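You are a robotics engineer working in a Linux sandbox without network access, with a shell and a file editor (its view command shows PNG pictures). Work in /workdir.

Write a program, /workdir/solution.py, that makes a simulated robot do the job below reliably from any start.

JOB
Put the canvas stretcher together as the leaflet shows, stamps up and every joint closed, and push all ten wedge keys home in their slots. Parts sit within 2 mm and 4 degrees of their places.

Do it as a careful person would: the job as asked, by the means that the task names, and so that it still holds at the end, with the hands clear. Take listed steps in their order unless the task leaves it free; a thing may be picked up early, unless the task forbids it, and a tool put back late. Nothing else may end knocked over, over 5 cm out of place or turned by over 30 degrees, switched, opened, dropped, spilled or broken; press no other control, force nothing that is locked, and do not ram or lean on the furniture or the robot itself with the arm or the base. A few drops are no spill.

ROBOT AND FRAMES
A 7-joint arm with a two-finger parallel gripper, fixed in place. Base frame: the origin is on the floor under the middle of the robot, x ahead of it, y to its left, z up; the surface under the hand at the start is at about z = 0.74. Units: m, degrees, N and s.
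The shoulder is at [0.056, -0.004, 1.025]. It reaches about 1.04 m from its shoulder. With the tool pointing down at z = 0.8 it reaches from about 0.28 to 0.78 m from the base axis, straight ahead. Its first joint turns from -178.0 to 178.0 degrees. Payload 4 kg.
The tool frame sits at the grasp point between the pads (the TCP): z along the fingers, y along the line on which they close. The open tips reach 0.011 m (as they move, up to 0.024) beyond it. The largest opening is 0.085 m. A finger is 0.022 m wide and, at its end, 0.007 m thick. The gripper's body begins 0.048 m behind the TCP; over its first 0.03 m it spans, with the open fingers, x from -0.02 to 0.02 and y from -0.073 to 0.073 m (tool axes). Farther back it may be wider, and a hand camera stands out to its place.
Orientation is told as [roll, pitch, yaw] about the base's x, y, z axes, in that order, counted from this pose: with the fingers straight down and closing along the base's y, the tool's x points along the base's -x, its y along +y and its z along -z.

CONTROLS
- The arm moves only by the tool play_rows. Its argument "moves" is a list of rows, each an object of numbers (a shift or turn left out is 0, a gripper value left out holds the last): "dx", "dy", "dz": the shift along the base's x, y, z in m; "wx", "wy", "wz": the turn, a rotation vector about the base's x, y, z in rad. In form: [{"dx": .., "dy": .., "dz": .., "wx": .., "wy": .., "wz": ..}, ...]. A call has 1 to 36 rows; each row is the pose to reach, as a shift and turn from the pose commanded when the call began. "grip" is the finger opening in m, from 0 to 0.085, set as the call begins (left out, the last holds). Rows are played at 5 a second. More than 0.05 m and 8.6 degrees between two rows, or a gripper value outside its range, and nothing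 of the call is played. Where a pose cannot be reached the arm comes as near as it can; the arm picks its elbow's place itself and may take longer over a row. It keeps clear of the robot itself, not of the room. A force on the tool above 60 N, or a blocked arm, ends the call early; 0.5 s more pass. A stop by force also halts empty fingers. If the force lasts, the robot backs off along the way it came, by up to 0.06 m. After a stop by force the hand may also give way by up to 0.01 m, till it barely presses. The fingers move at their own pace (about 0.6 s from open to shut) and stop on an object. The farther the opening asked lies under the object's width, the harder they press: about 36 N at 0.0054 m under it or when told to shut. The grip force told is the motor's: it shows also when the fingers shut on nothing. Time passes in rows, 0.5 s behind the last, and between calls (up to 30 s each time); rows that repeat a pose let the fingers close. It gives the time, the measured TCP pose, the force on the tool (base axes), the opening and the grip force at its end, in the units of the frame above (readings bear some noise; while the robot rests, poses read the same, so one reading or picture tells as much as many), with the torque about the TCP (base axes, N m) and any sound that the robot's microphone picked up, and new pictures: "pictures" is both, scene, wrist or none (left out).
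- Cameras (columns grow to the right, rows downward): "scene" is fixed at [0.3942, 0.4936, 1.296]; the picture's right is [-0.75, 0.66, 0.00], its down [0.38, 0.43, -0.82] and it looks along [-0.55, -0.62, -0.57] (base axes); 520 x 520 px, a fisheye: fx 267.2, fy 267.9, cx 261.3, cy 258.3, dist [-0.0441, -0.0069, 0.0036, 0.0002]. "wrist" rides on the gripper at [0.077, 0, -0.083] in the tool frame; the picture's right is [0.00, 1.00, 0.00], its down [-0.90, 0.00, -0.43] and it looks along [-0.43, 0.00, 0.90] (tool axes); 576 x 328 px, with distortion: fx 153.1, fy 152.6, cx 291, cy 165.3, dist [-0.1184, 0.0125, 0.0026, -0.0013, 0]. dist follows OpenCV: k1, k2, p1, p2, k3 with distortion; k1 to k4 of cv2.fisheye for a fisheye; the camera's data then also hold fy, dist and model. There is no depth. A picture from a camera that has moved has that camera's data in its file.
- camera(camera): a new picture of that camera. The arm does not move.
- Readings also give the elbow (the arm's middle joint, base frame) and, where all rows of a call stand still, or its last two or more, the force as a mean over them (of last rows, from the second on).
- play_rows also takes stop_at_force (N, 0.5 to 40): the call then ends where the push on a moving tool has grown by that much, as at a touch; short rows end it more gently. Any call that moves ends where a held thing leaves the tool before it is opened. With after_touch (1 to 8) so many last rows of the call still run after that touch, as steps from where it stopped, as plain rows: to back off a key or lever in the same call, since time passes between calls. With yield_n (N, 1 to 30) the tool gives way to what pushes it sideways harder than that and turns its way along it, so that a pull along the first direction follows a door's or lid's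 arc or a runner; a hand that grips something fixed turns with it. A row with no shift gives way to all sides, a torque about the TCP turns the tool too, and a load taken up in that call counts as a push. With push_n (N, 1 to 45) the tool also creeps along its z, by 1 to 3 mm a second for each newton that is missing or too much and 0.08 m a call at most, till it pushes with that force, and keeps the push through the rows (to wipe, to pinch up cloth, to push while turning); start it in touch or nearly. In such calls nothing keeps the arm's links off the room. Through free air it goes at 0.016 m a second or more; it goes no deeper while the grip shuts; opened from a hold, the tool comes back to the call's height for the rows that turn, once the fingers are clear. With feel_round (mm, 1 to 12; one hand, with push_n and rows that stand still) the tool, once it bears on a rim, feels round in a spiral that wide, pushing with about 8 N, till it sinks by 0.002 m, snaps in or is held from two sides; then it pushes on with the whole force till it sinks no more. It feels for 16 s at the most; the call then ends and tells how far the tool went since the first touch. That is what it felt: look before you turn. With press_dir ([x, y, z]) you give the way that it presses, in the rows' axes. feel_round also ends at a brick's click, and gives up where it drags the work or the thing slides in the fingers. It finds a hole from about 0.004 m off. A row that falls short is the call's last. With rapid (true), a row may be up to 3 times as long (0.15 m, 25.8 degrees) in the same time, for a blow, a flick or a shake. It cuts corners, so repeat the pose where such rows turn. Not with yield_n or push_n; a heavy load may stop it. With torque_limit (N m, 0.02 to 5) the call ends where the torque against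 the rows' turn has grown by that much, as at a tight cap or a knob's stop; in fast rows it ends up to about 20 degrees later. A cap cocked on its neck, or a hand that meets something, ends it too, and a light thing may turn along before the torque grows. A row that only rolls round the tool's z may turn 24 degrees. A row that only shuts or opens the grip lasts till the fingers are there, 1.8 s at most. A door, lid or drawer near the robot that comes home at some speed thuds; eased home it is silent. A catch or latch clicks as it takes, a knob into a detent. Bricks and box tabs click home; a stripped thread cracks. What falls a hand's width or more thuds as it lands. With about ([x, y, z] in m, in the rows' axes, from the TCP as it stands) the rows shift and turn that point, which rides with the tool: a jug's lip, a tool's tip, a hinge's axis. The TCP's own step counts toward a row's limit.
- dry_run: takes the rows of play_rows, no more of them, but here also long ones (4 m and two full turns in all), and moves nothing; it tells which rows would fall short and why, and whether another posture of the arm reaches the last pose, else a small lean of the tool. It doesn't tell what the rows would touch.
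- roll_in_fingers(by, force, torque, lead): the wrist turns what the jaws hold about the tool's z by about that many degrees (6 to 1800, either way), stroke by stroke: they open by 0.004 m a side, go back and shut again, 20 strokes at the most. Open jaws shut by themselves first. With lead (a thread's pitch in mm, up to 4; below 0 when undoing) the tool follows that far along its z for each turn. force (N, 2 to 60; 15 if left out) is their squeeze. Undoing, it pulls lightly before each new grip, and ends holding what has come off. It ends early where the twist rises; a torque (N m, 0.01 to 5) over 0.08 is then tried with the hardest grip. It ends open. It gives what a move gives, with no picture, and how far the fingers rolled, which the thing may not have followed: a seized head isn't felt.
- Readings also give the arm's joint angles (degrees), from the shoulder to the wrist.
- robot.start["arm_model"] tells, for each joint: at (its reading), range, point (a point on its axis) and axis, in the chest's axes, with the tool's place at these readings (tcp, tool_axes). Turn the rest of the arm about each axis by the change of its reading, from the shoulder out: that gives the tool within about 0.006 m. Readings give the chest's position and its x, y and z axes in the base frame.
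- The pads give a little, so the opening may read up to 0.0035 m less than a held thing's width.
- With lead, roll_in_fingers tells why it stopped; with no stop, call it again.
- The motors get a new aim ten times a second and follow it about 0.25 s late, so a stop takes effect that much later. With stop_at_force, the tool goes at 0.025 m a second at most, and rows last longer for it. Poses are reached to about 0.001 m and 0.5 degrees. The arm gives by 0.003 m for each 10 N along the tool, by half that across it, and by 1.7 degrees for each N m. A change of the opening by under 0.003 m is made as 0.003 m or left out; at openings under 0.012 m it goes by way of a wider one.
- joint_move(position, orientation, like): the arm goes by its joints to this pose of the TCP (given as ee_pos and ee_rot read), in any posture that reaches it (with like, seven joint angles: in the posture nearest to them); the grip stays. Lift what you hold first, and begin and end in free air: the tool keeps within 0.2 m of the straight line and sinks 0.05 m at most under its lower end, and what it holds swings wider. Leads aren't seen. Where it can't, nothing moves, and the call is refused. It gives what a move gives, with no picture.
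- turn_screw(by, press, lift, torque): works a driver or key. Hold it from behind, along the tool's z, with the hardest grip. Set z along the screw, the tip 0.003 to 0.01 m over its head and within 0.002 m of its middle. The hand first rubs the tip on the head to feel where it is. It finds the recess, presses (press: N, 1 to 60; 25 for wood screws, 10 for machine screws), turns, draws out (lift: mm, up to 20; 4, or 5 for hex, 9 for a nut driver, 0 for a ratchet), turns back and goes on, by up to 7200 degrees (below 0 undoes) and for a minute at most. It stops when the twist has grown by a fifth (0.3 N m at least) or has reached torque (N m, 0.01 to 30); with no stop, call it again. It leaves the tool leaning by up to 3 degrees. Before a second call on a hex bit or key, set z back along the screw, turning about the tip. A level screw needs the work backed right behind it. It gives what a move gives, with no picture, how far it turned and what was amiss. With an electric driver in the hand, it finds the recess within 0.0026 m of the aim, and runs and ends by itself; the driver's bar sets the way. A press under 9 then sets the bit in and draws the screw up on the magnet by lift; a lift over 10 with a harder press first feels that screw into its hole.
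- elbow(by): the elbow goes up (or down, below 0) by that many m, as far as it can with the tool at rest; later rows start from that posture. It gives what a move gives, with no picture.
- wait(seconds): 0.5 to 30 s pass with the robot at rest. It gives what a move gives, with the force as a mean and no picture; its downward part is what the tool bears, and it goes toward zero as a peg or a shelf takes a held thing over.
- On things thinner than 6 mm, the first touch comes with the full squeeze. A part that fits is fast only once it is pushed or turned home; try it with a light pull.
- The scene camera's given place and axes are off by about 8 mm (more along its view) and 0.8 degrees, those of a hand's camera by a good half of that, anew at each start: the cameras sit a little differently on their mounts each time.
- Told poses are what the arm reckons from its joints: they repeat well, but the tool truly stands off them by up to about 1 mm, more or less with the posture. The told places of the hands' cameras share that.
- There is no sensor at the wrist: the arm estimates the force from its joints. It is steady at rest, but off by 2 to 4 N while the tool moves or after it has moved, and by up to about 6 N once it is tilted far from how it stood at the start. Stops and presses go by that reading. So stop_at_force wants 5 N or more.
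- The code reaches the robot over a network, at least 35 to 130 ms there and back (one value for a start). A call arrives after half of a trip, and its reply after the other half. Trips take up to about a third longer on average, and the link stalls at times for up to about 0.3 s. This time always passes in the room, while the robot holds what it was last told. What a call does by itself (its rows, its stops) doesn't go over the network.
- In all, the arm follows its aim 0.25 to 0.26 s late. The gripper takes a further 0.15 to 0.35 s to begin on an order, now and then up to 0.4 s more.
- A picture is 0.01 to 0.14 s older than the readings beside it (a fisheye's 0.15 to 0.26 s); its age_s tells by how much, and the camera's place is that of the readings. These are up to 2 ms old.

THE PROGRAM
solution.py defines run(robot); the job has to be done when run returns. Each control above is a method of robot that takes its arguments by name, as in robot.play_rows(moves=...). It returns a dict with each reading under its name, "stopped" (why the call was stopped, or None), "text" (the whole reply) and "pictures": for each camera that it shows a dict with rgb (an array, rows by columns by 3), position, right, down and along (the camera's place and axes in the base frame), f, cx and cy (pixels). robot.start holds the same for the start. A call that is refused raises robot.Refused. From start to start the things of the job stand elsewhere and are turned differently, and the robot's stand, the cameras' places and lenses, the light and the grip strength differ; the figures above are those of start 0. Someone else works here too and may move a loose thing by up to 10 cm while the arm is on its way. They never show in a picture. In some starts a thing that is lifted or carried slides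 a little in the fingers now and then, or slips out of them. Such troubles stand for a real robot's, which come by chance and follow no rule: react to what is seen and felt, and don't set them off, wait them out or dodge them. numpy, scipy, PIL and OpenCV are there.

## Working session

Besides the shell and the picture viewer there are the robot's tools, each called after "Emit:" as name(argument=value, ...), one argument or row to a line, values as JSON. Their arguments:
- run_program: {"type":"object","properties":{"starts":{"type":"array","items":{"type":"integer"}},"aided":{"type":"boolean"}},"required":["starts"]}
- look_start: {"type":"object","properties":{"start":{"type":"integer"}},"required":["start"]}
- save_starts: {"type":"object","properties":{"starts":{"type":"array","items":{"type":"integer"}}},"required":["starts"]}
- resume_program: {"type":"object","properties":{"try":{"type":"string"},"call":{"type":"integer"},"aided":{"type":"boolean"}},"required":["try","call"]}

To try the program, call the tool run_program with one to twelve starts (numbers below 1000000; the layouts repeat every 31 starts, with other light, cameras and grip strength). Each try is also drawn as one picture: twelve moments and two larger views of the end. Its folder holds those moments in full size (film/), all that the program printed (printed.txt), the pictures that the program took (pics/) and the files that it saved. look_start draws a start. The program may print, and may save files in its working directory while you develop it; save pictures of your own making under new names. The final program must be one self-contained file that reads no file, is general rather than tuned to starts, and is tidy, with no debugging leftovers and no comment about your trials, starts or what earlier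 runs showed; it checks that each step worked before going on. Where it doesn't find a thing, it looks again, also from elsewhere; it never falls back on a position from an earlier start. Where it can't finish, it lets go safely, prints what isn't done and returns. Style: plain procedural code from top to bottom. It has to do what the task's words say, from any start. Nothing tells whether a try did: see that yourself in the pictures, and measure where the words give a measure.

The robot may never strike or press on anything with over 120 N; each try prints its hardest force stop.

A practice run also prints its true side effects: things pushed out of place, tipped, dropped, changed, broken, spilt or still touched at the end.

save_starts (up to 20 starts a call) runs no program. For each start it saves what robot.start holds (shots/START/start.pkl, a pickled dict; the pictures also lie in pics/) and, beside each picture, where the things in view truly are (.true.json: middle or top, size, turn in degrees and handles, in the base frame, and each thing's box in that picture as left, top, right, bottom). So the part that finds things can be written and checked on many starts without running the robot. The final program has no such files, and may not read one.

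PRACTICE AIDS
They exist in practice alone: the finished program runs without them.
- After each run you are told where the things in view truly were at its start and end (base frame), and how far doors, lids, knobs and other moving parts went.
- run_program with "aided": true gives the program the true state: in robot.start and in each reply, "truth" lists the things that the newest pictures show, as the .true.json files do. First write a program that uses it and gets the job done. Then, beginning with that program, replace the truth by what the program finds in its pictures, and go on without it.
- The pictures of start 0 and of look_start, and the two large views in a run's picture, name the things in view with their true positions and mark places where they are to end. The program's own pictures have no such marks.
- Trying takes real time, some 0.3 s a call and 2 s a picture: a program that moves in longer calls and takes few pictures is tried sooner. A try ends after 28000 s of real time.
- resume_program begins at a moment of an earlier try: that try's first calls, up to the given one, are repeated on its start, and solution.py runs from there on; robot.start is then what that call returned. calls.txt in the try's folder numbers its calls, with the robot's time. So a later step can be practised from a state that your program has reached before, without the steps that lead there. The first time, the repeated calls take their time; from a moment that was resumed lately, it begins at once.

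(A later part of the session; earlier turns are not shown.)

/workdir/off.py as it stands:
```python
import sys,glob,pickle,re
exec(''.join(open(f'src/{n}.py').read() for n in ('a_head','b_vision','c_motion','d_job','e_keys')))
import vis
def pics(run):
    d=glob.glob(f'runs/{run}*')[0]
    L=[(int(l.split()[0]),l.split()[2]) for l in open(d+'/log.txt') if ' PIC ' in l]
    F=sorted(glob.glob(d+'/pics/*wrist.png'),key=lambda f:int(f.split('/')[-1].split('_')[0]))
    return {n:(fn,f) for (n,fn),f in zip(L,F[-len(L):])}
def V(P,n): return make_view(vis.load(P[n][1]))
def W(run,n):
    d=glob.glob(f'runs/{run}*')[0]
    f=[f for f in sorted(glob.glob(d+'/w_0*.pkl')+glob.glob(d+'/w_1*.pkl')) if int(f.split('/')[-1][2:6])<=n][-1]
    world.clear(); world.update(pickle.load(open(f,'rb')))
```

```bash
cd /workdir && cat src/e_keys.py
```

```text
# ---------------------------------------------------------------- picking keys up

def mouth(slot):
    """The middle of a slot's mouth, facing into the slot."""
    return compose(world['placed'][slot[0]]['pose'], (slot[1], -0.02, QUARTER))


def home_pose(slot):
    return compose(mouth(slot), (KEY_DEPTH - LENGTH['key'] / 2, 0, 0))


def in_a_slot(pose):
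    return any(apart(home_pose(slot), pose) < 0.012 and abs(np.sin(home_pose(slot)[2] - pose[2])) < 0.3 for slot in world['filled'])


def times_in_vain(key):
    return sum(apart(key['pose'], place) < 0.015 for place in world['vain'])


def fixtures():
    """What a loose key may lie on or against, as (pose, length, width, height of the top)."""
    return ([(bar['pose'], LENGTH[bar['kind']], WIDTH[bar['kind']], BAR_TOP) for bar in world['placed'].values()]
            + [(*arm, FENCE_TOP) for arm in fence_arms()] + [(rest, *REST, REST_TOP) for rest in world['rests']]
            + [(home_pose(slot), LENGTH['key'], WIDTH['key'], TABLE + slot[2] + KEY_THICK) for slot in world['filled']])


def floor_under(pose):
    return max([TABLE] + [top for *box, top in fixtures() if box_distance(*box, pose[:2]) < 0])


def room_for(key, points):
    """Distance of points from all that stands higher than what the key lies on."""
    others = [(k['pose'], LENGTH['key'], WIDTH['key'], floor_under(k['pose']) + KEY_THICK) for k in world['keys'] if k is not key]
    return np.min([box_distance(*box, points) for *box, top in fixtures() + others if top > key['floor'] + 0.001]
                  + [np.ones(len(points))], 0)


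def key_outline(pose):
    return put(pose, key_edges(0)[::4, :2])


def loose_keys(view, key, size, step):
    """What may be this key in a picture from above, the likeliest first. One on top of seated keys must show its edges."""
    pose, found = key['pose'], []
    for ignored, least in ((world['filled'], 0.0), ([], 0.65)):
        for seen in find_keys([view], pose, (size, size), step, floor_under(pose) + KEY_THICK, ignored):
            known = apart(seen['pose'], pose) > 0.015 and any(
                other is not key and apart(other['pose'], seen['pose']) < 0.015 for other in world['keys'])
            if seen['score'] < 0.42 or known or least and in_a_slot(seen['pose']):
                continue
            floor, share = floor_under(seen['pose']), 0.0
            if not seen['upright']:
                fitted, share = fit([view], seen['pose'], key_edges(floor + KEY_THICK),
                                    REDDISH if floor == BAR_TOP else ORANGE, (4, 3, 2), oblique=0.5)
                seen['pose'] = fitted if share > 0.5 else seen['pose']
            if share >= least:
                print('  key at', np.round([*seen['pose'], floor], 4), f'shape {seen["score"]:.2f} edges {share:.2f} over {least:.2f}', 'upright' * seen['upright'])
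                found.append(seen)
        if found:
            break
    return sorted(found, key=lambda k: 3 * apart(k['pose'], pose) - k['score'])


def see_key(robot, key):
    """Look at a loose key from above and note its pose. Follows it if it has been moved."""
    close = True
    for _ in range(5):
        pose, (height, size, step) = key['pose'], (0.14, 0.14, 0.001) if close else (0.28, 0.32, 0.0015)
        found = loose_keys(look_at(robot, pose, height, [pose[2], pose[2] + QUARTER, pose[2] - QUARTER]), key, size, step)
        if found:
            key.update(pose=found[0]['pose'], upright=found[0]['upright'], floor=floor_under(found[0]['pose']))
            key['leaning'] = not key['upright'] and room_for(key, key_outline(key['pose'])).min() < -0.001
            if close and apart(key['pose'], pose) < 0.025:
                return True
        elif not close:
            break
        close = bool(found)
    return False


def key_hold(pose, floor, hold=PLAIN):
    """TCP, tool axes and width of a grip on a key.

    A hold is (turn, lean, offset along the pads). Turned by a quarter, it takes the key by its ends, else by its sides."""
    turn, lean, offset = hold
    by_ends = abs(np.sin(turn)) > 0.5
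    width = LENGTH['key'] if by_ends else WIDTH['key']
    axes = orient(pose[2] + turn, (lean, 0))
    pad = np.array([(x, 0, finger_reach(width) - z) for x in np.linspace(-0.011, 0.011, 12)
                    for z in np.linspace(0, 0.02, 21)]) @ axes.T
    z = (max(TABLE + 0.001, floor - 0.005) if by_ends and floor == REST_TOP else floor + 0.0007) - pad[:, 2].min()
    contact = pad[np.abs(pad[:, 2] + z - floor - KEY_THICK / 2) < KEY_THICK / 2].mean(0)
    return np.array([*put(pose, (0, offset) if by_ends else (offset, 0)) - contact[:2], z]), axes, width


def key_holds(key, grips):
    """The holds, among those of these turns and offsets, that leave room for the fingers, each with its cost."""
    options = []
    for turn, offset in grips:
        for lean in np.arange(0, 0.8, 0.08):
            hold = (turn, lean, offset)
            point, axes, width = key_hold(key['pose'], key['floor'], hold)
            fingers = np.array([(x, side * (width / 2 + y), finger_reach(width))
                                for x in (-0.012, 0, 0.012) for y in (0.003, 0.01, 0.018) for side in (-1, 1)]) @ axes.T + point
            worst, room = max(strain(point, axes), strain(point + UP * 0.03, axes)), room_for(key, fingers).min()
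            if room > 0.001 and (hold != PLAIN or worst < 0.7):
                cost = worst + 10 * max(0, worst - 0.9) + 2 * lean + key['tried'].count(turn) + 100 * max(0, 0.004 - room)
                awkward = 0.3 + 15 * abs(offset + 0.006) if width < 0.03 else 30 * abs(offset)
                options.append((cost + (hold != PLAIN) * (1.5 + awkward), hold))
    return options


def choose_key_hold(key):
    """The hold that takes a loose key best, if need be by an end that rests on something. None if it is hemmed in."""
    if len(key['tried']) > 2:
        return None
    grips = [(turn, offset) for turn in (0.0, np.pi) for offset in (-KEY_GRIP, -0.006, 0.003, 0.012, 0.018, -0.021)]
    if not key['leaning']:
        grips += [(turn, offset) for turn in (QUARTER, -QUARTER) for offset in (0.0, 0.005, -0.005, 0.009, -0.009)]
    options = key_holds(key, grips)
    floor, end = max((floor_under(put(key['pose'], (end * 0.019, 0))), end) for end in (-1, 1))
    if not options and floor > key['floor']:
        key.update(floor=floor, leaning=True)
        options = key_holds(key, [(0.0, end * 0.016), (np.pi, end * 0.016)])
    return min(options)[1] if options else None


def grasp_key(robot, key, hold):
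    """Go down on a key, shut the fingers and lift it, drawing it out first if it is in a slot. Tells whether they hold it."""
    point, axes, width = key_hold(key['pose'], key['floor'], hold)
    down = axes[:, 2] / -axes[2, 2]
    if not travel(robot, point - down * (0.805 - point[2]), axes, grip=width + 0.01):
        recover(robot)
        return False
    move(robot, point - down * max(0.009, BAR_TOP + 0.003 - key['floor']), axes)
    if feel(robot, point + down * 0.012 * (key['floor'] != REST_TOP or hold == PLAIN) - tcp(), 5):
        shift(robot, UP * 0.0015)
    grip(robot, 0)
    if empty() or now['opening'] > width + 0.003 or width > 0.03 and not holding(width):
        print('  the key is not between the fingers')
        let_go(robot, width + 0.01)
        return False
    for slot in SLOTS:
        x, y, angle = relative(mouth(slot), key['pose'])
        if slot not in world['filled'] and -0.026 < x < 0 and abs(y) < 0.008 and abs(angle) < 0.4:
            shift(robot, -unit(mouth(slot)[2]) * (x + 0.028), step=0.005)
    shift(robot, UP * (0.035 if key['leaning'] else max(0.012, CARRY - tcp()[2])), step=0.015)
    return True


def topple_key(robot, key):
    """Tip a key over that stands on its edge, if there is room for that. Tells whether there was."""
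    around = put(key['pose'], [(x, y) for x in (-0.022, 0, 0.022) for y in (-0.035, -0.022, -0.01, 0.01, 0.025)])
    if room_for(key, around).min() < 0 or radius(key['pose']) > 0.72 or key['tried']:
        return False
    print('  tipping the key over')
    push(robot, key['pose'], key['pose'][2] + QUARTER, key['floor'] + 0.008, 0.01, 0.01, 5)
    key.update(pose=compose(key['pose'], (0, 0.015, 0)), tried=[None])
    return True


def drag_key(robot, key):
    """Put a fingertip on a key that cannot be gripped where it lies, and draw it into the open."""
    outline = key_outline(key['pose'])
    key['floor'] = TABLE

    def openness(way):
        return (sum(min(0.025, room_for(key, outline + share * way[:2]).min()) for share in (0.25, 0.5, 0.75, 1))
                - np.linalg.norm(way) / 10 - max(0, radius(key['pose'] + way) - 0.7) / 2 + on_table(outline + way[:2]).mean())
    way = max((length * unit(angle) for length in (0.03, 0.045) for angle in np.radians(np.arange(0, 360, 15))), key=openness)
    options = []
    for x, y in [(x, y) for x in (-0.018, -0.009, 0, 0.009, 0.018) for y in (-0.007, 0, 0.007)]:
        spot = put(key['pose'], (x, y, TABLE + KEY_THICK))
        for heading in key['pose'][2] + QUARTER * np.arange(4):
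            fingers = put((*spot[:2], heading), [(a, b) for a in (-0.011, 0, 0.011) for b in (-0.011, 0.011)])
            crowded = 300 * max(0, 0.002 - room_for(key, fingers).min()) + 20 * np.hypot(x, 2 * y)
            for lean in (0, 0.15, 0.3, 0.45, 0.6):
                axes = orient(heading, (lean, 0))
                place = spot - axes @ (-0.011 * (lean > 0), 0, finger_reach(0))
                options.append((crowded + 2 * lean + 2 * strain(place, axes) + wound(place, heading), place, axes))
    _, place, axes = min(options, key=lambda option: option[0])
    print('  drawing the key into the open')
    if not travel(robot, place + UP * 0.04, axes, grip=0.0):
        return recover(robot)
    feel(robot, -UP * 0.052, 5)
    shift(robot, way, step=0.005, push_n=7, press_dir=[0, 0, -1])
    rise(robot)
    key.update(pose=key['pose'] + way, tried=[])


def key_lost(robot, key):
    """Tells whether the key has slipped out. It is then to be looked for under the hand."""
    if not empty():
        return False
    print('  the key has slipped out')
    key.update(pose=np.array([*tcp()[:2], key['pose'][2]]), tried=[])
    rise(robot)
    return True


def lay_key(robot, key, slot, hold=PLAIN):
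    """Lay the held key down in one of the frame's windows, where it is easy to take."""
    key['floor'], options = TABLE, []
    for x, y in [(x, y) for x in (0.1, 0.25) for y in (-0.12, -0.1, -0.14)]:
        for angle in np.radians(np.arange(0, 360, 30)):
            pose = on_bench((x, y, angle))
            point, axes, width = key_hold(pose, TABLE, hold)
            cost = (3 * strain(point, axes) + wound(point, pose[2] + hold[0]) + wound(point, pose[2])
                    + 0.05 * abs(wrap(pose[2] - key['pose'][2])) + 2 * apart(pose, mouth(slot))
                    + 200 * max(0, 0.022 - room_for(key, key_outline(pose)).min())
                    + sum(apart(pose, other['pose']) < 0.09 for other in world['keys'] if other is not key))
            options.append((cost, pose, point, axes))
    _, pose, point, axes = min(options, key=lambda option: option[0])
    rise(robot, CARRY)
    if carry_key(robot, key, point, axes):
        if feel(robot, point - UP * 0.008 - tcp(), 5):
            shift(robot, UP * 0.0008)
        key.update(pose=pose, tried=[])
        let_go(robot, width + 0.01)


def carry_key(robot, key, point, axes):
    """Carry the held key low over the bars to above a point. Tells whether it is still held."""
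    for _ in range(3):
        if key_lost(robot, key):
            return False
        if travel(robot, np.array([*point[:2], max(point[2] + 0.033, CARRY, tcp()[2])]), axes, speed=0.035):
            break
    return not key_lost(robot, key)


# ---------------------------------------------------------------- pushing keys home

def see_slot(view, slot):
    """Measure the bar of a slot in a close picture. The arrow and the nearer end tell where it lies along itself."""
    bar = world['placed'][slot[0]]
    if not see_placed(view, slot[0]):
        return False
    score, offset = find_arrow(view, bar['pose'])
    marks = [(ARROW, offset)] * (score > 0.35)
    if bar['kind'] == 'long':
        shape = bar_edges('long')
        pose, share = fit([view], bar['pose'], shape[shape[:, 3] * np.sign(slot[1]) > 0.9], BRIGHT, (8, 3, 2))
        marks += [(np.sign(slot[1]) * LENGTH['long'] / 2, relative(bar['pose'], pose)[0])] * (share > 0.5)
    if marks:
        places, offsets = np.array(marks).T
        weights = 1 / (np.abs(places - put(inverse(bar['pose']), view['position'])[0]) + 0.005)
        bar['pose'] = compose(bar['pose'], (np.average(offsets, weights=weights), 0, 0))
    return True


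def key_error(robot, slot):
    """Look how the key in a slot stands off its home, as (deeper, to the left, turn). None if there is no key."""
    view = look_at(robot, compose(mouth(slot), (-0.01, 0, 0)), 0.135, [mouth(slot)[2]])
    if not see_slot(view, slot):
        see_frame(robot)
        view = look_at(robot, compose(mouth(slot), (-0.01, 0, 0)), 0.135, [mouth(slot)[2]])
        see_slot(view, slot)
    home, best = home_pose(slot), (0.3, None)
    for out in (0.0, 0.004, 0.008, 0.012):
        guess = compose(home, (-out, 0, 0))
        shape = key_edges(TABLE + slot[2] + KEY_THICK - 0.0007, tip=out)
        for other in world['filled']:
            if other != slot:
                shape = shape[box_distance(home_pose(other), LENGTH['key'], WIDTH['key'], put(guess, shape[:, :2])) > 0.002]
        pose, share = fit([view], guess, shape, ORANGE, (5, 3, 2), oblique=0.5)
        share = min(share, fit([view], pose, shape[shape[:, 3] < -0.9], ORANGE, (2,), oblique=0.5)[1])
        if share > best[0] + 0.1 and relative(home, pose)[0] > -0.016:
            best = (share, relative(home, pose))
    return best[1]


def touch_down(robot, key, slot):
    """Set the held key on the table in front of a slot and grip it anew, which levels it and tells its height.

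    Returns the key's pose as the camera then sees it, or None if it sits badly in the fingers."""
    line = mouth(slot)
    spot = compose(line if slot[2] == LOWER else mouth((slot[0], 0.0)), (-0.018 - LENGTH['key'] / 2, 0, 0))
    point, axes = key_hold(spot, TABLE)[0], orient(line[2])
    if not carry_key(robot, key, point, axes):
        return None
    feel(robot, point - UP * 0.008 - tcp(), 5)
    if key_lost(robot, key) or abs(tcp()[2] - point[2]) > 0.0035:
        return None
    grip(robot, KEY_RELEASE)
    grip(robot, 0)
    view = picture(robot)
    if key_lost(robot, key) or not see_slot(view, slot):
        return None
    guess = compose((*tcp()[:2], heading_and_lean(tool())[0]), (KEY_GRIP, 0, 0))
    pose, share = fit([view], guess, key_edges(TABLE + KEY_THICK, rear=-0.004), ORANGE, (7, 4, 2), oblique=0.5)
    x, y, angle = relative(guess, pose)
    print(f'  in the hand: {1000 * x:.1f} and {1000 * y:.1f} mm, {np.degrees(angle):.1f} degrees off, edges {share:.2f}')
    return pose if share > 0.5 and abs(x) < 0.004 and abs(angle) < 0.08 else None


def in_slot(local, slot):
    """A point that rides with the tool, as (depth in the slot, left of its line, height)."""
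    return put(inverse(mouth(slot)), held_point(local))


def run_up(robot, tip, slot, height):
    """Bring the held key's tip to the slot's mouth in small steps, keeping to its line and height."""
    line = mouth(slot)
    shift(robot, put(line, (-0.014, 0, height)) - held_point(tip), step=0.015)
    for _ in range(14):
        x, y, z = in_slot(tip, slot)
        if x > -0.002:
            return
        shift(robot, unit(line[2]) * min(0.002, -0.001 - x) - 0.5 * (unit(line[2] + QUARTER) * y + UP * (z - height)))


def advance(robot, point, slot, depth):
    """Move along the slot's line until a point of the held key would be that deep. Returns how far the hand lags."""
    x, y, _ = in_slot(point, slot)
    ahead, left = unit(mouth(slot)[2]), unit(mouth(slot)[2] + QUARTER)
    return depth - x - shift(robot, ahead * (depth - x) - left * y * (abs(y) > 0.0003), step=0.0015) @ ahead


def has_swung(view, tip, rear):
    """Whether the held key has turned in the fingers since its two ends were measured."""
    a, b = held_point(tip), held_point(rear)
    guess = np.array([*(a + b)[:2] / 2, np.arctan2(*(a - b)[1::-1])])
    pose, share = fit([view], guess, key_edges(a[2] + KEY_THICK, rear=-0.004, tip=0.012), ORANGE, (7, 4, 2), oblique=0.5)
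    aside = put(relative(guess, pose), (0.004, 0))[1]
    print(f'  swing {1000 * aside:.1f} mm, edges {share:.2f}')
    return share < 0.4 or abs(aside) > 0.0013


def slide_in(robot, tip, rear, slot):
    """Slide the held key into the slot by stages, seeing that neither the bar nor the key gives way. Tells whether it went in."""
    if has_swung(picture(robot), tip, rear):
        return False
    for depth, point, least in ((0.004, tip, 0.0023), (0.013, (tip + rear) / 2, 0.009)):
        before = mouth(slot)
        lag = advance(robot, point, slot, depth - np.linalg.norm(point - tip))
        view = picture(robot)
        seen = see_slot(view, slot)
        x, y, z = in_slot(tip, slot)
        print(f'  {1000 * (z - TABLE):.1f} mm high the key is {1000 * x:.1f} mm in, {1000 * y:.1f} aside')
        if not seen or x < least or not holding(WIDTH['key']) or point is tip and has_swung(view, tip, rear):
            shift(robot, -unit(before[2]) * (lag + x + 0.006), step=0.005)
            return False
    if slot[0] in FENCED or relative(before, mouth(slot))[0] < 0.0015:
        advance(robot, rear, slot, KEY_DEPTH - LENGTH['key'] + (0.004 if slot[0] in FENCED else 0.001))
    return True


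def insert_key(robot, key, slot):
    """Carry the held key to its slot and slide it in, trying at several heights. Tells whether it is in."""
    for up in (0, -0.0007, 0.0006):
        pose = touch_down(robot, key, slot)
        if pose is None:
            break
        tip, rear = [tool().T @ (put(pose, (end * LENGTH['key'] / 2, 0, TABLE)) - tcp()) for end in (1, -1)]
        world['rear'] = rear
        turn = wrap(mouth(slot)[2] - pose[2])
        shift(robot, UP * slot[2], Rotation.from_rotvec(UP * turn).as_matrix() @ tool() if abs(turn) > 0.009 else None)
        run_up(robot, tip, slot, TABLE + slot[2] + up)
        if slide_in(robot, tip, rear, slot):
            let_go(robot, KEY_RELEASE)
            key['pose'] = compose(mouth(slot), (-0.025, 0, 0))
            return True
        if key_lost(robot, key):
            return False
        rise(robot, CARRY)
    if not empty():
        lay_key(robot, key, slot)
    return False


def regrip(robot, slot, error):
    """Take a key in its slot by the wide end again and bring that end onto the slot's line. Push if the fence is behind."""
    end = put(compose(home_pose(slot), error), (-LENGTH['key'] / 2, 0))
    point, axes, width = key_hold(compose((*end, mouth(slot)[2]), (LENGTH['key'] / 2, 0, 0)), TABLE + slot[2])
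    rear = np.array([KEY_GRIP - LENGTH['key'] / 2, world['rear'][1], finger_reach(width)])
    point -= axes[:, 1] * rear[1]
    if not travel(robot, point + UP * (0.805 - point[2]), axes, grip=KEY_RELEASE):
        return recover(robot)
    settle(robot, point + UP * 0.008, axes)
    if not feel(robot, point - tcp(), 6):
        grip(robot, 0)
        if holding(width):
            advance(robot, rear, slot, in_slot(rear, slot)[0])
            if slot[0] in FENCED:
                advance(robot, rear, slot, KEY_DEPTH - LENGTH['key'] + 0.004)
    let_go(robot, KEY_RELEASE)


def pinch(robot, slot, out):
    """Squeeze a key home between its end and the back of the bar. The hand rises as the closing fingers reach down."""
    span = WIDTH['long'] + LENGTH['key'] - KEY_DEPTH
    middle = compose(mouth(slot), (WIDTH['long'] - (span + out) / 2, 0, 0))
    tips, wide = TABLE + (0.0015 if slot[2] == LOWER else 0.0098), min(0.085, span + out + 0.008)
    stages = [opening for opening in (span + 0.008, span + 0.004) if opening < span + out - 0.001] + [span]
    point = np.array([*middle[:2], tips + finger_reach(stages[0])])
    heading = min((middle[2] + QUARTER, middle[2] - QUARTER), key=lambda h: strain(point, orient(h)) + wound(point, h))
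    axes = orient(heading)
    if not travel(robot, point + UP * (0.805 - point[2]), axes, grip=wide):
        return recover(robot)
    settle(robot, np.array([*middle[:2], BAR_TOP + 0.003 + finger_reach(wide)]), axes, 0.001)
    if not feel(robot, point - tcp(), 6):
        for opening in stages:
            rows = np.tile(UP * (tips + finger_reach(opening) - tcp()[2]), (4, 1))
            play(robot, rows, grip=opening - 0.0035 * (opening == span))
        print(f'  pinched to {1000 * now["opening"]:.1f} mm')
    let_go(robot, span + 0.008)


def seat_key(robot, slot):
    """See that a key is home and square, and put it right if it is not. Tells 'home', 'righted', 'amiss' or 'gone'."""
    name, x, level = slot
    covered = any(other[2] > level and apart(mouth(other), mouth(slot)) < 0.05 for other in world['filled'])
    for attempt in range(6):
        error = key_error(robot, slot)
        if error is None:
            print('  there is no key in the slot')
            return 'gone'
        out, turn = -error[0], abs(error[2])
        print(f'  key {1000 * out:.1f} mm short of home, {1000 * error[1]:.1f} mm aside, {np.degrees(error[2]):.1f} degrees')
        home, square = out < 0.001 + 0.0001 * attempt, turn < (0.055 if covered else 0.044 + 0.002 * attempt)
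        if home and square:
            return 'righted' if attempt else 'home'
        if attempt == 5 or covered and home:
            return 'amiss'
        if covered and name in FENCED:
            end = compose(mouth((name, x - 0.009 * np.sign(x))), (KEY_DEPTH - LENGTH['key'] - out, 0, 0))
            push(robot, end, end[2], TABLE + 0.002, 0.006, out + 0.006, 7)
        elif covered:
            pinch(robot, (name, x - 0.013 * np.sign(x), level), out)
        elif name in FENCED or home or not square and attempt % 2 == 0:
            regrip(robot, slot, error)
        else:
            pinch(robot, slot, out)


def next_key(robot, slot):
    """The key to take next: the nearest that lies astray, else the one easiest to reach."""
    def rank(key):
        on_rest = any(apart(key['pose'], rest) < 0.01 for rest in world['rests'])
        return times_in_vain(key), on_rest, radius(key['pose']) if on_rest else apart(key['pose'], mouth(slot))
    for _ in range(3):
        if world['keys']:
            return min(world['keys'], key=rank)
        take_stock(survey(robot))
    raise RuntimeError('a key was not found')


def set_key(robot, slot):
    for _ in range(16):
        if frame_error() > 0.005:
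            tighten(robot)
        key = next_key(robot, slot)
        if not see_key(robot, key):
            world['vain'].append(key['pose'])
            take_stock(survey(robot))
            continue
        if key['upright'] and topple_key(robot, key):
            continue
        hold = choose_key_hold(key)
        print('  hold', hold and np.round(hold, 3), 'leaning' * int(key['leaning']))
        if hold is None:
            drag_key(robot, key)
            see_frame(robot)
        elif not grasp_key(robot, key, hold):
            key['tried'].append(hold[0])
        elif hold != PLAIN or key['leaning'] or abs(now['opening'] - WIDTH['key']) > 0.003:
            lay_key(robot, key, slot, hold)
        elif insert_key(robot, key, slot) and seat_key(robot, slot) != 'gone':
            world['keys'] = [k for k in world['keys'] if k is not key]
            world['filled'].append(slot)
            return
    raise RuntimeError(f'a key would not go into the {slot[0]} bar')


def set_keys(robot, slots):
    """Put keys into these slots, then go over joints and keys until one round finds nothing to put right."""
    for _ in range(5):
        for slot in slots:
            if slot not in world['filled']:
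                print(f'key {SLOTS.index(slot) + 1}')
                set_key(robot, slot)
        if not see_frame(robot) or frame_error() > 0.001:
            tighten(robot)
        states = {slot: seat_key(robot, slot) for slot in slots}
        for slot in slots:
            if states[slot] == 'gone':
                world['filled'].remove(slot)
                world['keys'].append({'kind': 'key', 'pose': compose(mouth(slot), (-0.025, 0, 0)), 'tried': []})
        if all(state == 'home' for state in states.values()):
            return True
    return False
```

```bash
cd /workdir && grep -l "bar has slipped" runs/0[0-2]*/log.txt | grep -v 026 | while read f; do echo $f; grep -B3 -A0 "bar has slipped" $f | grep -v "^   T" | cut -c1-220; done; cat crop.py; ls runs | tail -12
```

```text
runs/022_start4/log.txt
118 206.9 travel<carry_bar<bring<join_bar d=[-89.3, -81.3, -0.3] [0.4091, -0.1746, 0.8049] [0.1, 0.1, 135.0] F[2.1, -1.7, 0.6] op0.0293 [-27, 32, -1, 115, 1, 31, -20] stopped in row 7: the held thing left the tool; the c
## [118]   stopped: stopped in row 7: the held thing left the tool; the commanded pose is now the measured one
## [118]   the bar has slipped out
--
229 363.7 travel<carry_bar<bring<close_frame d=[272.5, 312.5, -0.2] [0.0471, -0.4272, 0.806] [0.0, -6.8, 54.6] F[-0.1, -1.6, 1.1] op0.0 [-85, 38, 12, 103, -15, 46, -17] stopped in row 6: the held thing left the tool; the
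## [229]   stopped: stopped in row 6: the held thing left the tool; the commanded pose is now the measured one
## [229]   the bar has slipped out
runs/023_start2/log.txt
157 252.8 travel<carry_bar<bring<join_bar d=[199.9, -228.6, 0.1] [0.2652, 0.4492, 0.8049] [-0.3, 0.2, -110.8] F[-0.3, 0.8, 0.7] op0.0 [71, 41, 9, 95, -9, 43, 11] stopped in row 1: the held thing left the tool; the comman
## [157]   stopped: stopped in row 1: the held thing left the tool; the commanded pose is now the measured one
## [157]   the bar has slipped out
from off import *
P=pics(sys.argv[1]); ims=[]
for n in sys.argv[2:]:
    im=cv2.imread(P[int(n)][1])[20:190,206:376]; im=cv2.resize(im,None,fx=2.6,fy=2.6,interpolation=cv2.INTER_CUBIC); cv2.putText(im,n,(5,20),0,0.7,(0,255,255),2); ims.append(im)
while len(ims)%3: ims.append(ims[0]*0)
cv2.imwrite('v/w.png',np.vstack([np.hstack(ims[i:i+3]) for i in range(0,len(ims),3)]))
023_start2
023_start6
023_start8
023_start9
024_start6
025_start9
026_start10
026_start12
026_start13
026_start14
026_start15
026_start7
```

```bash
cd /workdir && python sm.py 026 | cut -c1-1500; grep -A8 BARDROP runs/026_start15/log.txt | cut -c1-400 | tail -12
```

```text
===== runs/026_start10
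[4] fence score 0.51 [ 0.594 0.156 -1.571] | [20] fence score 0.87 [ 0.542 0.156 -1.571] | [32] camera mount [-1.300e-03 -1.000e-04 4.300e-03 9.000e-04 -2.000e-03 -5.400e-03 | [32] fence score 0.88 [ 0.538 0.156 -1.571] | [34] fence [2.5 0.4 0. ] 0.98 | [34] fence [-0. -0. 0.] 0.98 | [34] bench [ 0.5397 0.1542 -1.567 ] leaflet [-0.089 0.335 0.056] 10 keys | [44] BARDROP long [ 0.3803 -0.0711 0.8041] | [46] the bar has slipped out | [107] not done: a long bar was not found; 0 of 5 bars are joined and 0 of 10 keys are in
===== runs/026_start12
[4] fence score 0.89 [ 0.674 -0.228 -2.339] | [20] fence score 0.86 [ 0.674 -0.228 -2.339] | [32] camera mount [ 5.900e-03 2.000e-04 1.000e-03 -3.100e-03 3.300e-03 2.000e-04 | [32] fence score 0.85 [ 0.67 -0.232 -2.339] | [34] fence [ 1.8 1.5 -0. ] 0.98 | [34] fence [-0.1 -0. 0. ] 0.98 | [34] bench [ 0.6681 -0.2374 -2.3536] leaflet [-0.133 0.319 0.072] 10 keys | [44] BARDROP long [ 0.4018 -0.2503 0.8048] | [46] the bar has slipped out | [107] not done: a long bar was not found; 0 of 5 bars are joined and 0 of 10 keys are in
===== runs/026_start13
[4] fence score 0.88 [ 0.598 -0.24 -2.339] | [20] fence score 0.85 [ 0.598 -0.244 -2.374] | [32] camera mount [ 0.0002 -0.0043 0.0034 -0.0052 -0.013 0.002 0.1167] 3311 0.18 | [32] fence score 0.87 [ 0.602 -0.236 -2.339] | [34] fence [ 4.1 -2.7 0. ] 0.95 | [34] fence [ 0. 0. -0.] 0.95 | [34] bench [ 0.597 -0.2385 -2.356 ] leaflet [-0.081 0.303 0.036] 10 keys | [57] first long bar: -1.5 and 0.4 mm from the corner, -0.09 | [61] check [ 0. -0.5 -0. ] 0.02 62 | [61] the bar has been moved | [74] BARDROP short [ 0.4551 -0.1215 0.8047] | [76] the bar has slipped out | [114] left bar: -0.6s | [127] BARDROP short [ 0.2646 -0.3429 0.8042] | [129] the bar has slipped out | [167] right bar: -0.5s | [180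] BARDROP cross [ 0.5789 -0.0086 0.8057] | [182] the bar has slipped out | [218] middle bar: -1.2s | [231] BARDROP long [ 0.2502 -0.2277 0.8057] | [233] the bar has slipped out | [244] check [0.1 2.6 0.8] 0.45 62 | [258] tenons at 18.7, 174.3 and 331.7 mm | [282] second long bar: -0.6s | [307] frame: 0.7 | [307] done: the frame is closed and all ten keys are home
===== runs/026_start14
[4] fence score 0.85 [ 0.57 -0.272 -2.339] | [20] fence score 0.86 [ 0.57 -0.272 -2.339] | [32] camera mount [ 0.0013 0.0034 0.0008 -0.007 -0. 0.0028 0.2524] 3405 0.14 | [32] fence score 0.87 [ 0.566 -0.276 -2.374] | [34] fence [ 3.7 -3. -0. ] 0.99 | [34] fence [-0. -0.1 0. ] 0.99 | [34] bench [ 0.5615 -0.2728 -2.355 ] leaflet [-0.105 0.331 0.088] 10 keys | [36] laying a cross bar aside | [44] BARDROP cross [ 0.5375 -0.0759 0.8051] | [46] the bar has slipped out | [49] cross bar at [ 0.5055 -0.0895 2.428 ] edges 0.50 stamp 1.00 | [51] cross bar at [ 0.5126 -0.089 2.4022] edges 0.42 stamp 1.00 | [53] cross bar at [ 0.5081 -0.0866 2.4008] edges 0.44 stamp 1.00 | [55] cross bar at [ 0.5086 -0.0863 2.4011] edges 0.39 stamp 1.00 | [57] cross bar at [ 0.5079 -0.0861 2.3976] edges 0.38 stamp 1.00 | [76] cross bar at [ 0.5122 -0.0892 2.4042] edges 0.44 stamp 1.00 | [78] cross bar at [ 0.509 -0.0868 2.4032] edges 0.43 stamp 1.00 | [80] cross bar at [ 0.5086 -0.0868 2.402 ] edges 0.42 stamp 1.00 | [82] cross bar at [ 0.5084 -0.0866 2.3981] edges 0.43 stamp 1.00 | [84] cross bar at [ 0.508 -0.0863 2.4584] edges 0.39 stamp 1.00 | [103] cross bar at [ 0.512 -0.0893 2.4023] edges 0.42 stamp 1.00 | [105] cross bar at [ 0.509 -0.0868 2.4036] edges 0.46 stamp 1.00 | [107] cross bar at [ 0.5092 -0.0867 2.3995] edges 0.44 stamp 1.00 | [109] cross bar at [ 0.5083 -0.0863 2.3983] edges 0.40 stamp 1.00 | [111]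 cross bar at [ 0.5067 -0.0874 2.427 ] edges 0.50 stamp 1.00 | [128] not done: a cross ba
===== runs/026_start15
[4] fence score 0.89 [ 0.602 -0.244 -2.374] | [20] fence score 0.87 [ 0.602 -0.236 -2.339] | [32] camera mount [-0.0037 0.0004 0.0081 -0.003 0.0016 -0.0077 0.1338] 2578 0.15 | [32] fence score 0.87 [ 0.598 -0.232 -2.339] | [34] fence [1.9 0.5 0.1] 0.98 | [34] fence [-0.2 -0. 0. ] 0.98 | [34] bench [ 0.5971 -0.2364 -2.3519] leaflet [-0.029 0.403 0.06 ] 10 keys | [44] BARDROP long [ 0.1743 -0.5211 0.8049] | [46] the bar has slipped out | [57] check [-0. 1.7 0.3] 0.5 64 | [63] BARDROP long [ 0.4438 -0.3063 0.8036] | [65] the bar has slipped out | [91] first long bar: -0.7 and -0.0 mm from the corner, -0.10 | [101] BARDROP short [ 0.2552 -0.3613 0.8046] | [103] the bar has slipped out | [139] right bar: -0.5s | [152] BARDROP short [ 0.4418 -0.1391 0.8044] | [154] the bar has slipped out | [162] the bar is not between the fingers | [172] the bar is not between the fingers | [185] BARDROP short [ 0.4454 -0.1421 0.8044] | [187] the bar has slipped out | [224] left bar: -1.7s | [237] BARDROP cross [ 0.4867 -0.0918 0.8054] | [239] the bar has slipped out | [242] cross bar at [ 0.6178 -0.1082 -0.7346] edges 0.45 stamp -0.99 | [244] cross bar at [ 0.6143 -0.1051 -0.7333] edges 0.45 stamp -1.00 | [246] cross bar at [ 0.6148 -0.1058 -0.7337] edges 0.46 stamp -1.00 | [248] cross bar at [ 0.6149 -0.1063 -0.7337] edges 0.47 stamp -1.00 | [250] cross bar at [ 0.615 -0.1065 -0.7338] edges 0.45 stamp -1.00 | [269] cross bar at [ 0.5047 -0.0447 -1.1064] edges 0.43 stamp -1.00 | [271] cross bar a
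===== runs/026_start7
[4] fence score 0.88 [ 0.598 -0.38 -2.374] | [20] fence score 0.87 [ 0.598 -0.38 -2.374] | [32] camera mount [ 0.002 -0.0036 0.0018 -0.0021 0.0018 -0.0134 0.2197] 3425 0.13 | [32] fence score 0.88 [ 0.598 -0.38 -2.374] | [34] fence [ 7.5 -3.9 -0.1] 0.62 | [34] fence [-5.9 4.1 0.1] 0.97 | [34] bench [ 0.5969 -0.3786 -2.3535] leaflet [0.027 0.447 0.084] 10 keys | [44] BARDROP long [ 0.3313 -0.3903 0.814 ] | [46] the bar has slipped out | [71] long bar at [ 0.2928 -0.3946 2.4386] edges 0.82 stamp 0.15 | [77] check [0. 2.2 0.7] 0.5 66 | [79] the bar is not between the fingers | [86] long bar at [ 0.2929 -0.3942 -0.7042] edges 0.80 stamp -0.02 | [92] check [-0. 2.3 0.9] 0.5 66 | [94] the bar is not between the fingers | [101] long bar at [ 0.293 -0.3936 2.4352] edges 0.82 stamp 0.26 | [107] check [-0. 2. 0.6] 0.49 67 | [109] the bar is not between the fingers | [116] long bar at [ 0.2954 -0.3912 2.4157] edges 0.81 stamp 0.30 | [122] check [-0. 2. 0.5] 0.45 66 | [124] the bar is not between the fingers | [135] long bar at [ 0.2953 -0.391 2.4126] edges 0.78 stamp 0.23 | [137] check [0. 1.7 0.7] 0.45 67 | [139] the bar is not between the fingers | [146] long bar at [ 0.298 -0.3874 -0.7547] edges 0.80 stamp -0.26 | [152] check [ 0. -1.9 0.6] 0.49 67 | [154] the bar is not between the fingers | [161] long bar at [ 0.2991 -0.3862 -0.7625] edges 0.80 stamp -0.08 | [165] long bar at [ 0.2992 -0.3865 2.3791] edges 0.78 stamp 0.13 | [167] check [-0. -2.3 -0.6] 0.48 66 | [169] the bar is not
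   T s[0.444, -0.142, 0.75]-36/0 s[0.279, -0.387, 0.75]135/0 c[0.683, 0.16, 0.75]-20/0 l[0.46, -0.347, 0.75]-135/0 w[0.613, 0.049, 0.751]142/0 w[0.654, 0.017, 0.751]142/0 w[0.695, -0.015, 0.751]142/0 w[0.736, -0.047, 0.751]142/0 l[0.679, -0.171, 0.75]-42/0
189 315.7 travel<look_at<see_bar d=[-48.0, -59.7, 26.6] [0.397, -0.2015, 0.8766] [-0.1, 0.0, -129.1] F[0.5, 0.9, -1.7] op0.0 [-56, 28, -35, 110, 21, 47, 60]  
--
## [237] BARDROP cross [ 0.4867 -0.0918  0.8054]
238 385.0 travel<carry_bar<bring d=[0.0, 0.0, 20.0] [0.4867, -0.0916, 0.8255] [-0.2, -0.2, 144.8] F[-0.3, 0.2, -1.2] op0.05 [-19, 34, -9, 105, 8, 40, -30]  
   T s[0.499, -0.166, 0.75]-45/0 s[0.279, -0.387, 0.75]135/0 c[0.507, -0.046, 0.758]-63/47 l[0.46, -0.347, 0.75]-135/0 w[0.613, 0.049, 0.751]142/0 w[0.654, 0.017, 0.751]142/0 w[0.695, -0.015, 0.751]142/0 w[0.736, -0.047, 0.751]142/0 w[0.777, -0.079, 0.751]142/0 l[0.679, -0.171, 0.75]-42/0
239 386.8 grip<travel d=[0.0, 0.0, 0.0] [0.4866, -0.0916, 0.8254] [-0.2, -0.2, 144.8] F[-0.5, -0.1, -1.4] op0.0 [-19, 34, -9, 105, 8, 40, -30]  
   T s[0.499, -0.166, 0.75]-45/0 s[0.279, -0.387, 0.75]135/0 c[0.507, -0.046, 0.758]-63/47 l[0.46, -0.347, 0.75]-135/0 w[0.613, 0.049, 0.751]142/0 w[0.654, 0.017, 0.751]142/0 w[0.695, -0.015, 0.751]142/0 w[0.736, -0.047, 0.751]142/0 w[0.777, -0.079, 0.751]142/0 l[0.679, -0.171, 0.75]-42/0
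## [239]   the bar has slipped out
240 387.6 shift<rise<carry_bar d=[0.0, 0.0, 24.6] [0.4869, -0.0912, 0.8499] [-0.2, -0.2, 144.8] F[0.3, 0.1, -0.7] op0.0 [-19, 31, -10, 104, 7, 44, -29]  
   T s[0.499, -0.166, 0.75]-45/0 s[0.279, -0.387, 0.75]135/0 c[0.507, -0.046, 0.758]-63/47 l[0.46, -0.347, 0.75]-135/0 w[0.613, 0.049, 0.751]142/0 w[0.654, 0.017, 0.751]142/0 w[0.695, -0.015, 0.751]142/0 w[0.736, -0.047, 0.751]142/0 w[0.777, -0.079, 0.751]142/0 l[0.679, -0.171, 0.75]-42/0
241 391.0 travel<look_at<see_bar d=[-38.2, -67.4, 27.1] [0.4481, -0.1598, 0.8772] [0.0, 0.2, -119.2] F[0.3, 0.1, -1.8] op0.0 [-49, 32, -39, 105, 25, 51, 59]  
```

```bash
cd /workdir && grep "^   T" runs/026_start15/log.txt | tail -1 | cut -c1-400; cat > cmp.py <<'E'
from off import *
ims=[]
for a in sys.argv[1:]:
    run,n=a.split(':'); P=pics(run); n=min(k for k in P if k>=int(n))
    im=cv2.imread(P[n][1])[0:200,120:460]; im=cv2.resize(im,None,fx=2.2,fy=2.2,interpolation=cv2.INTER_CUBIC); cv2.putText(im,f'{run}:{n}',(5,20),0,0.7,(0,255,255),2); ims.append(im)
while len(ims)%2: ims.append(ims[0]*0)
cv2.imwrite('v/w.png',np.vstack([np.hstack(ims[i:i+2]) for i in range(0,len(ims),2)]))
E
python cmp.py 026_start10:49 026_start12:49 026_start7:49 026_start7:71 026_start14:49 026_start15:242
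```

```text
   T s[0.279, -0.387, 0.75]135/0 w[0.06, -0.408, 0.751]-57/0 w[0.088, -0.451, 0.751]-57/0 w[0.116, -0.495, 0.751]-57/0 w[0.144, -0.539, 0.751]-57/0 w[0.172, -0.582, 0.751]-57/0
```

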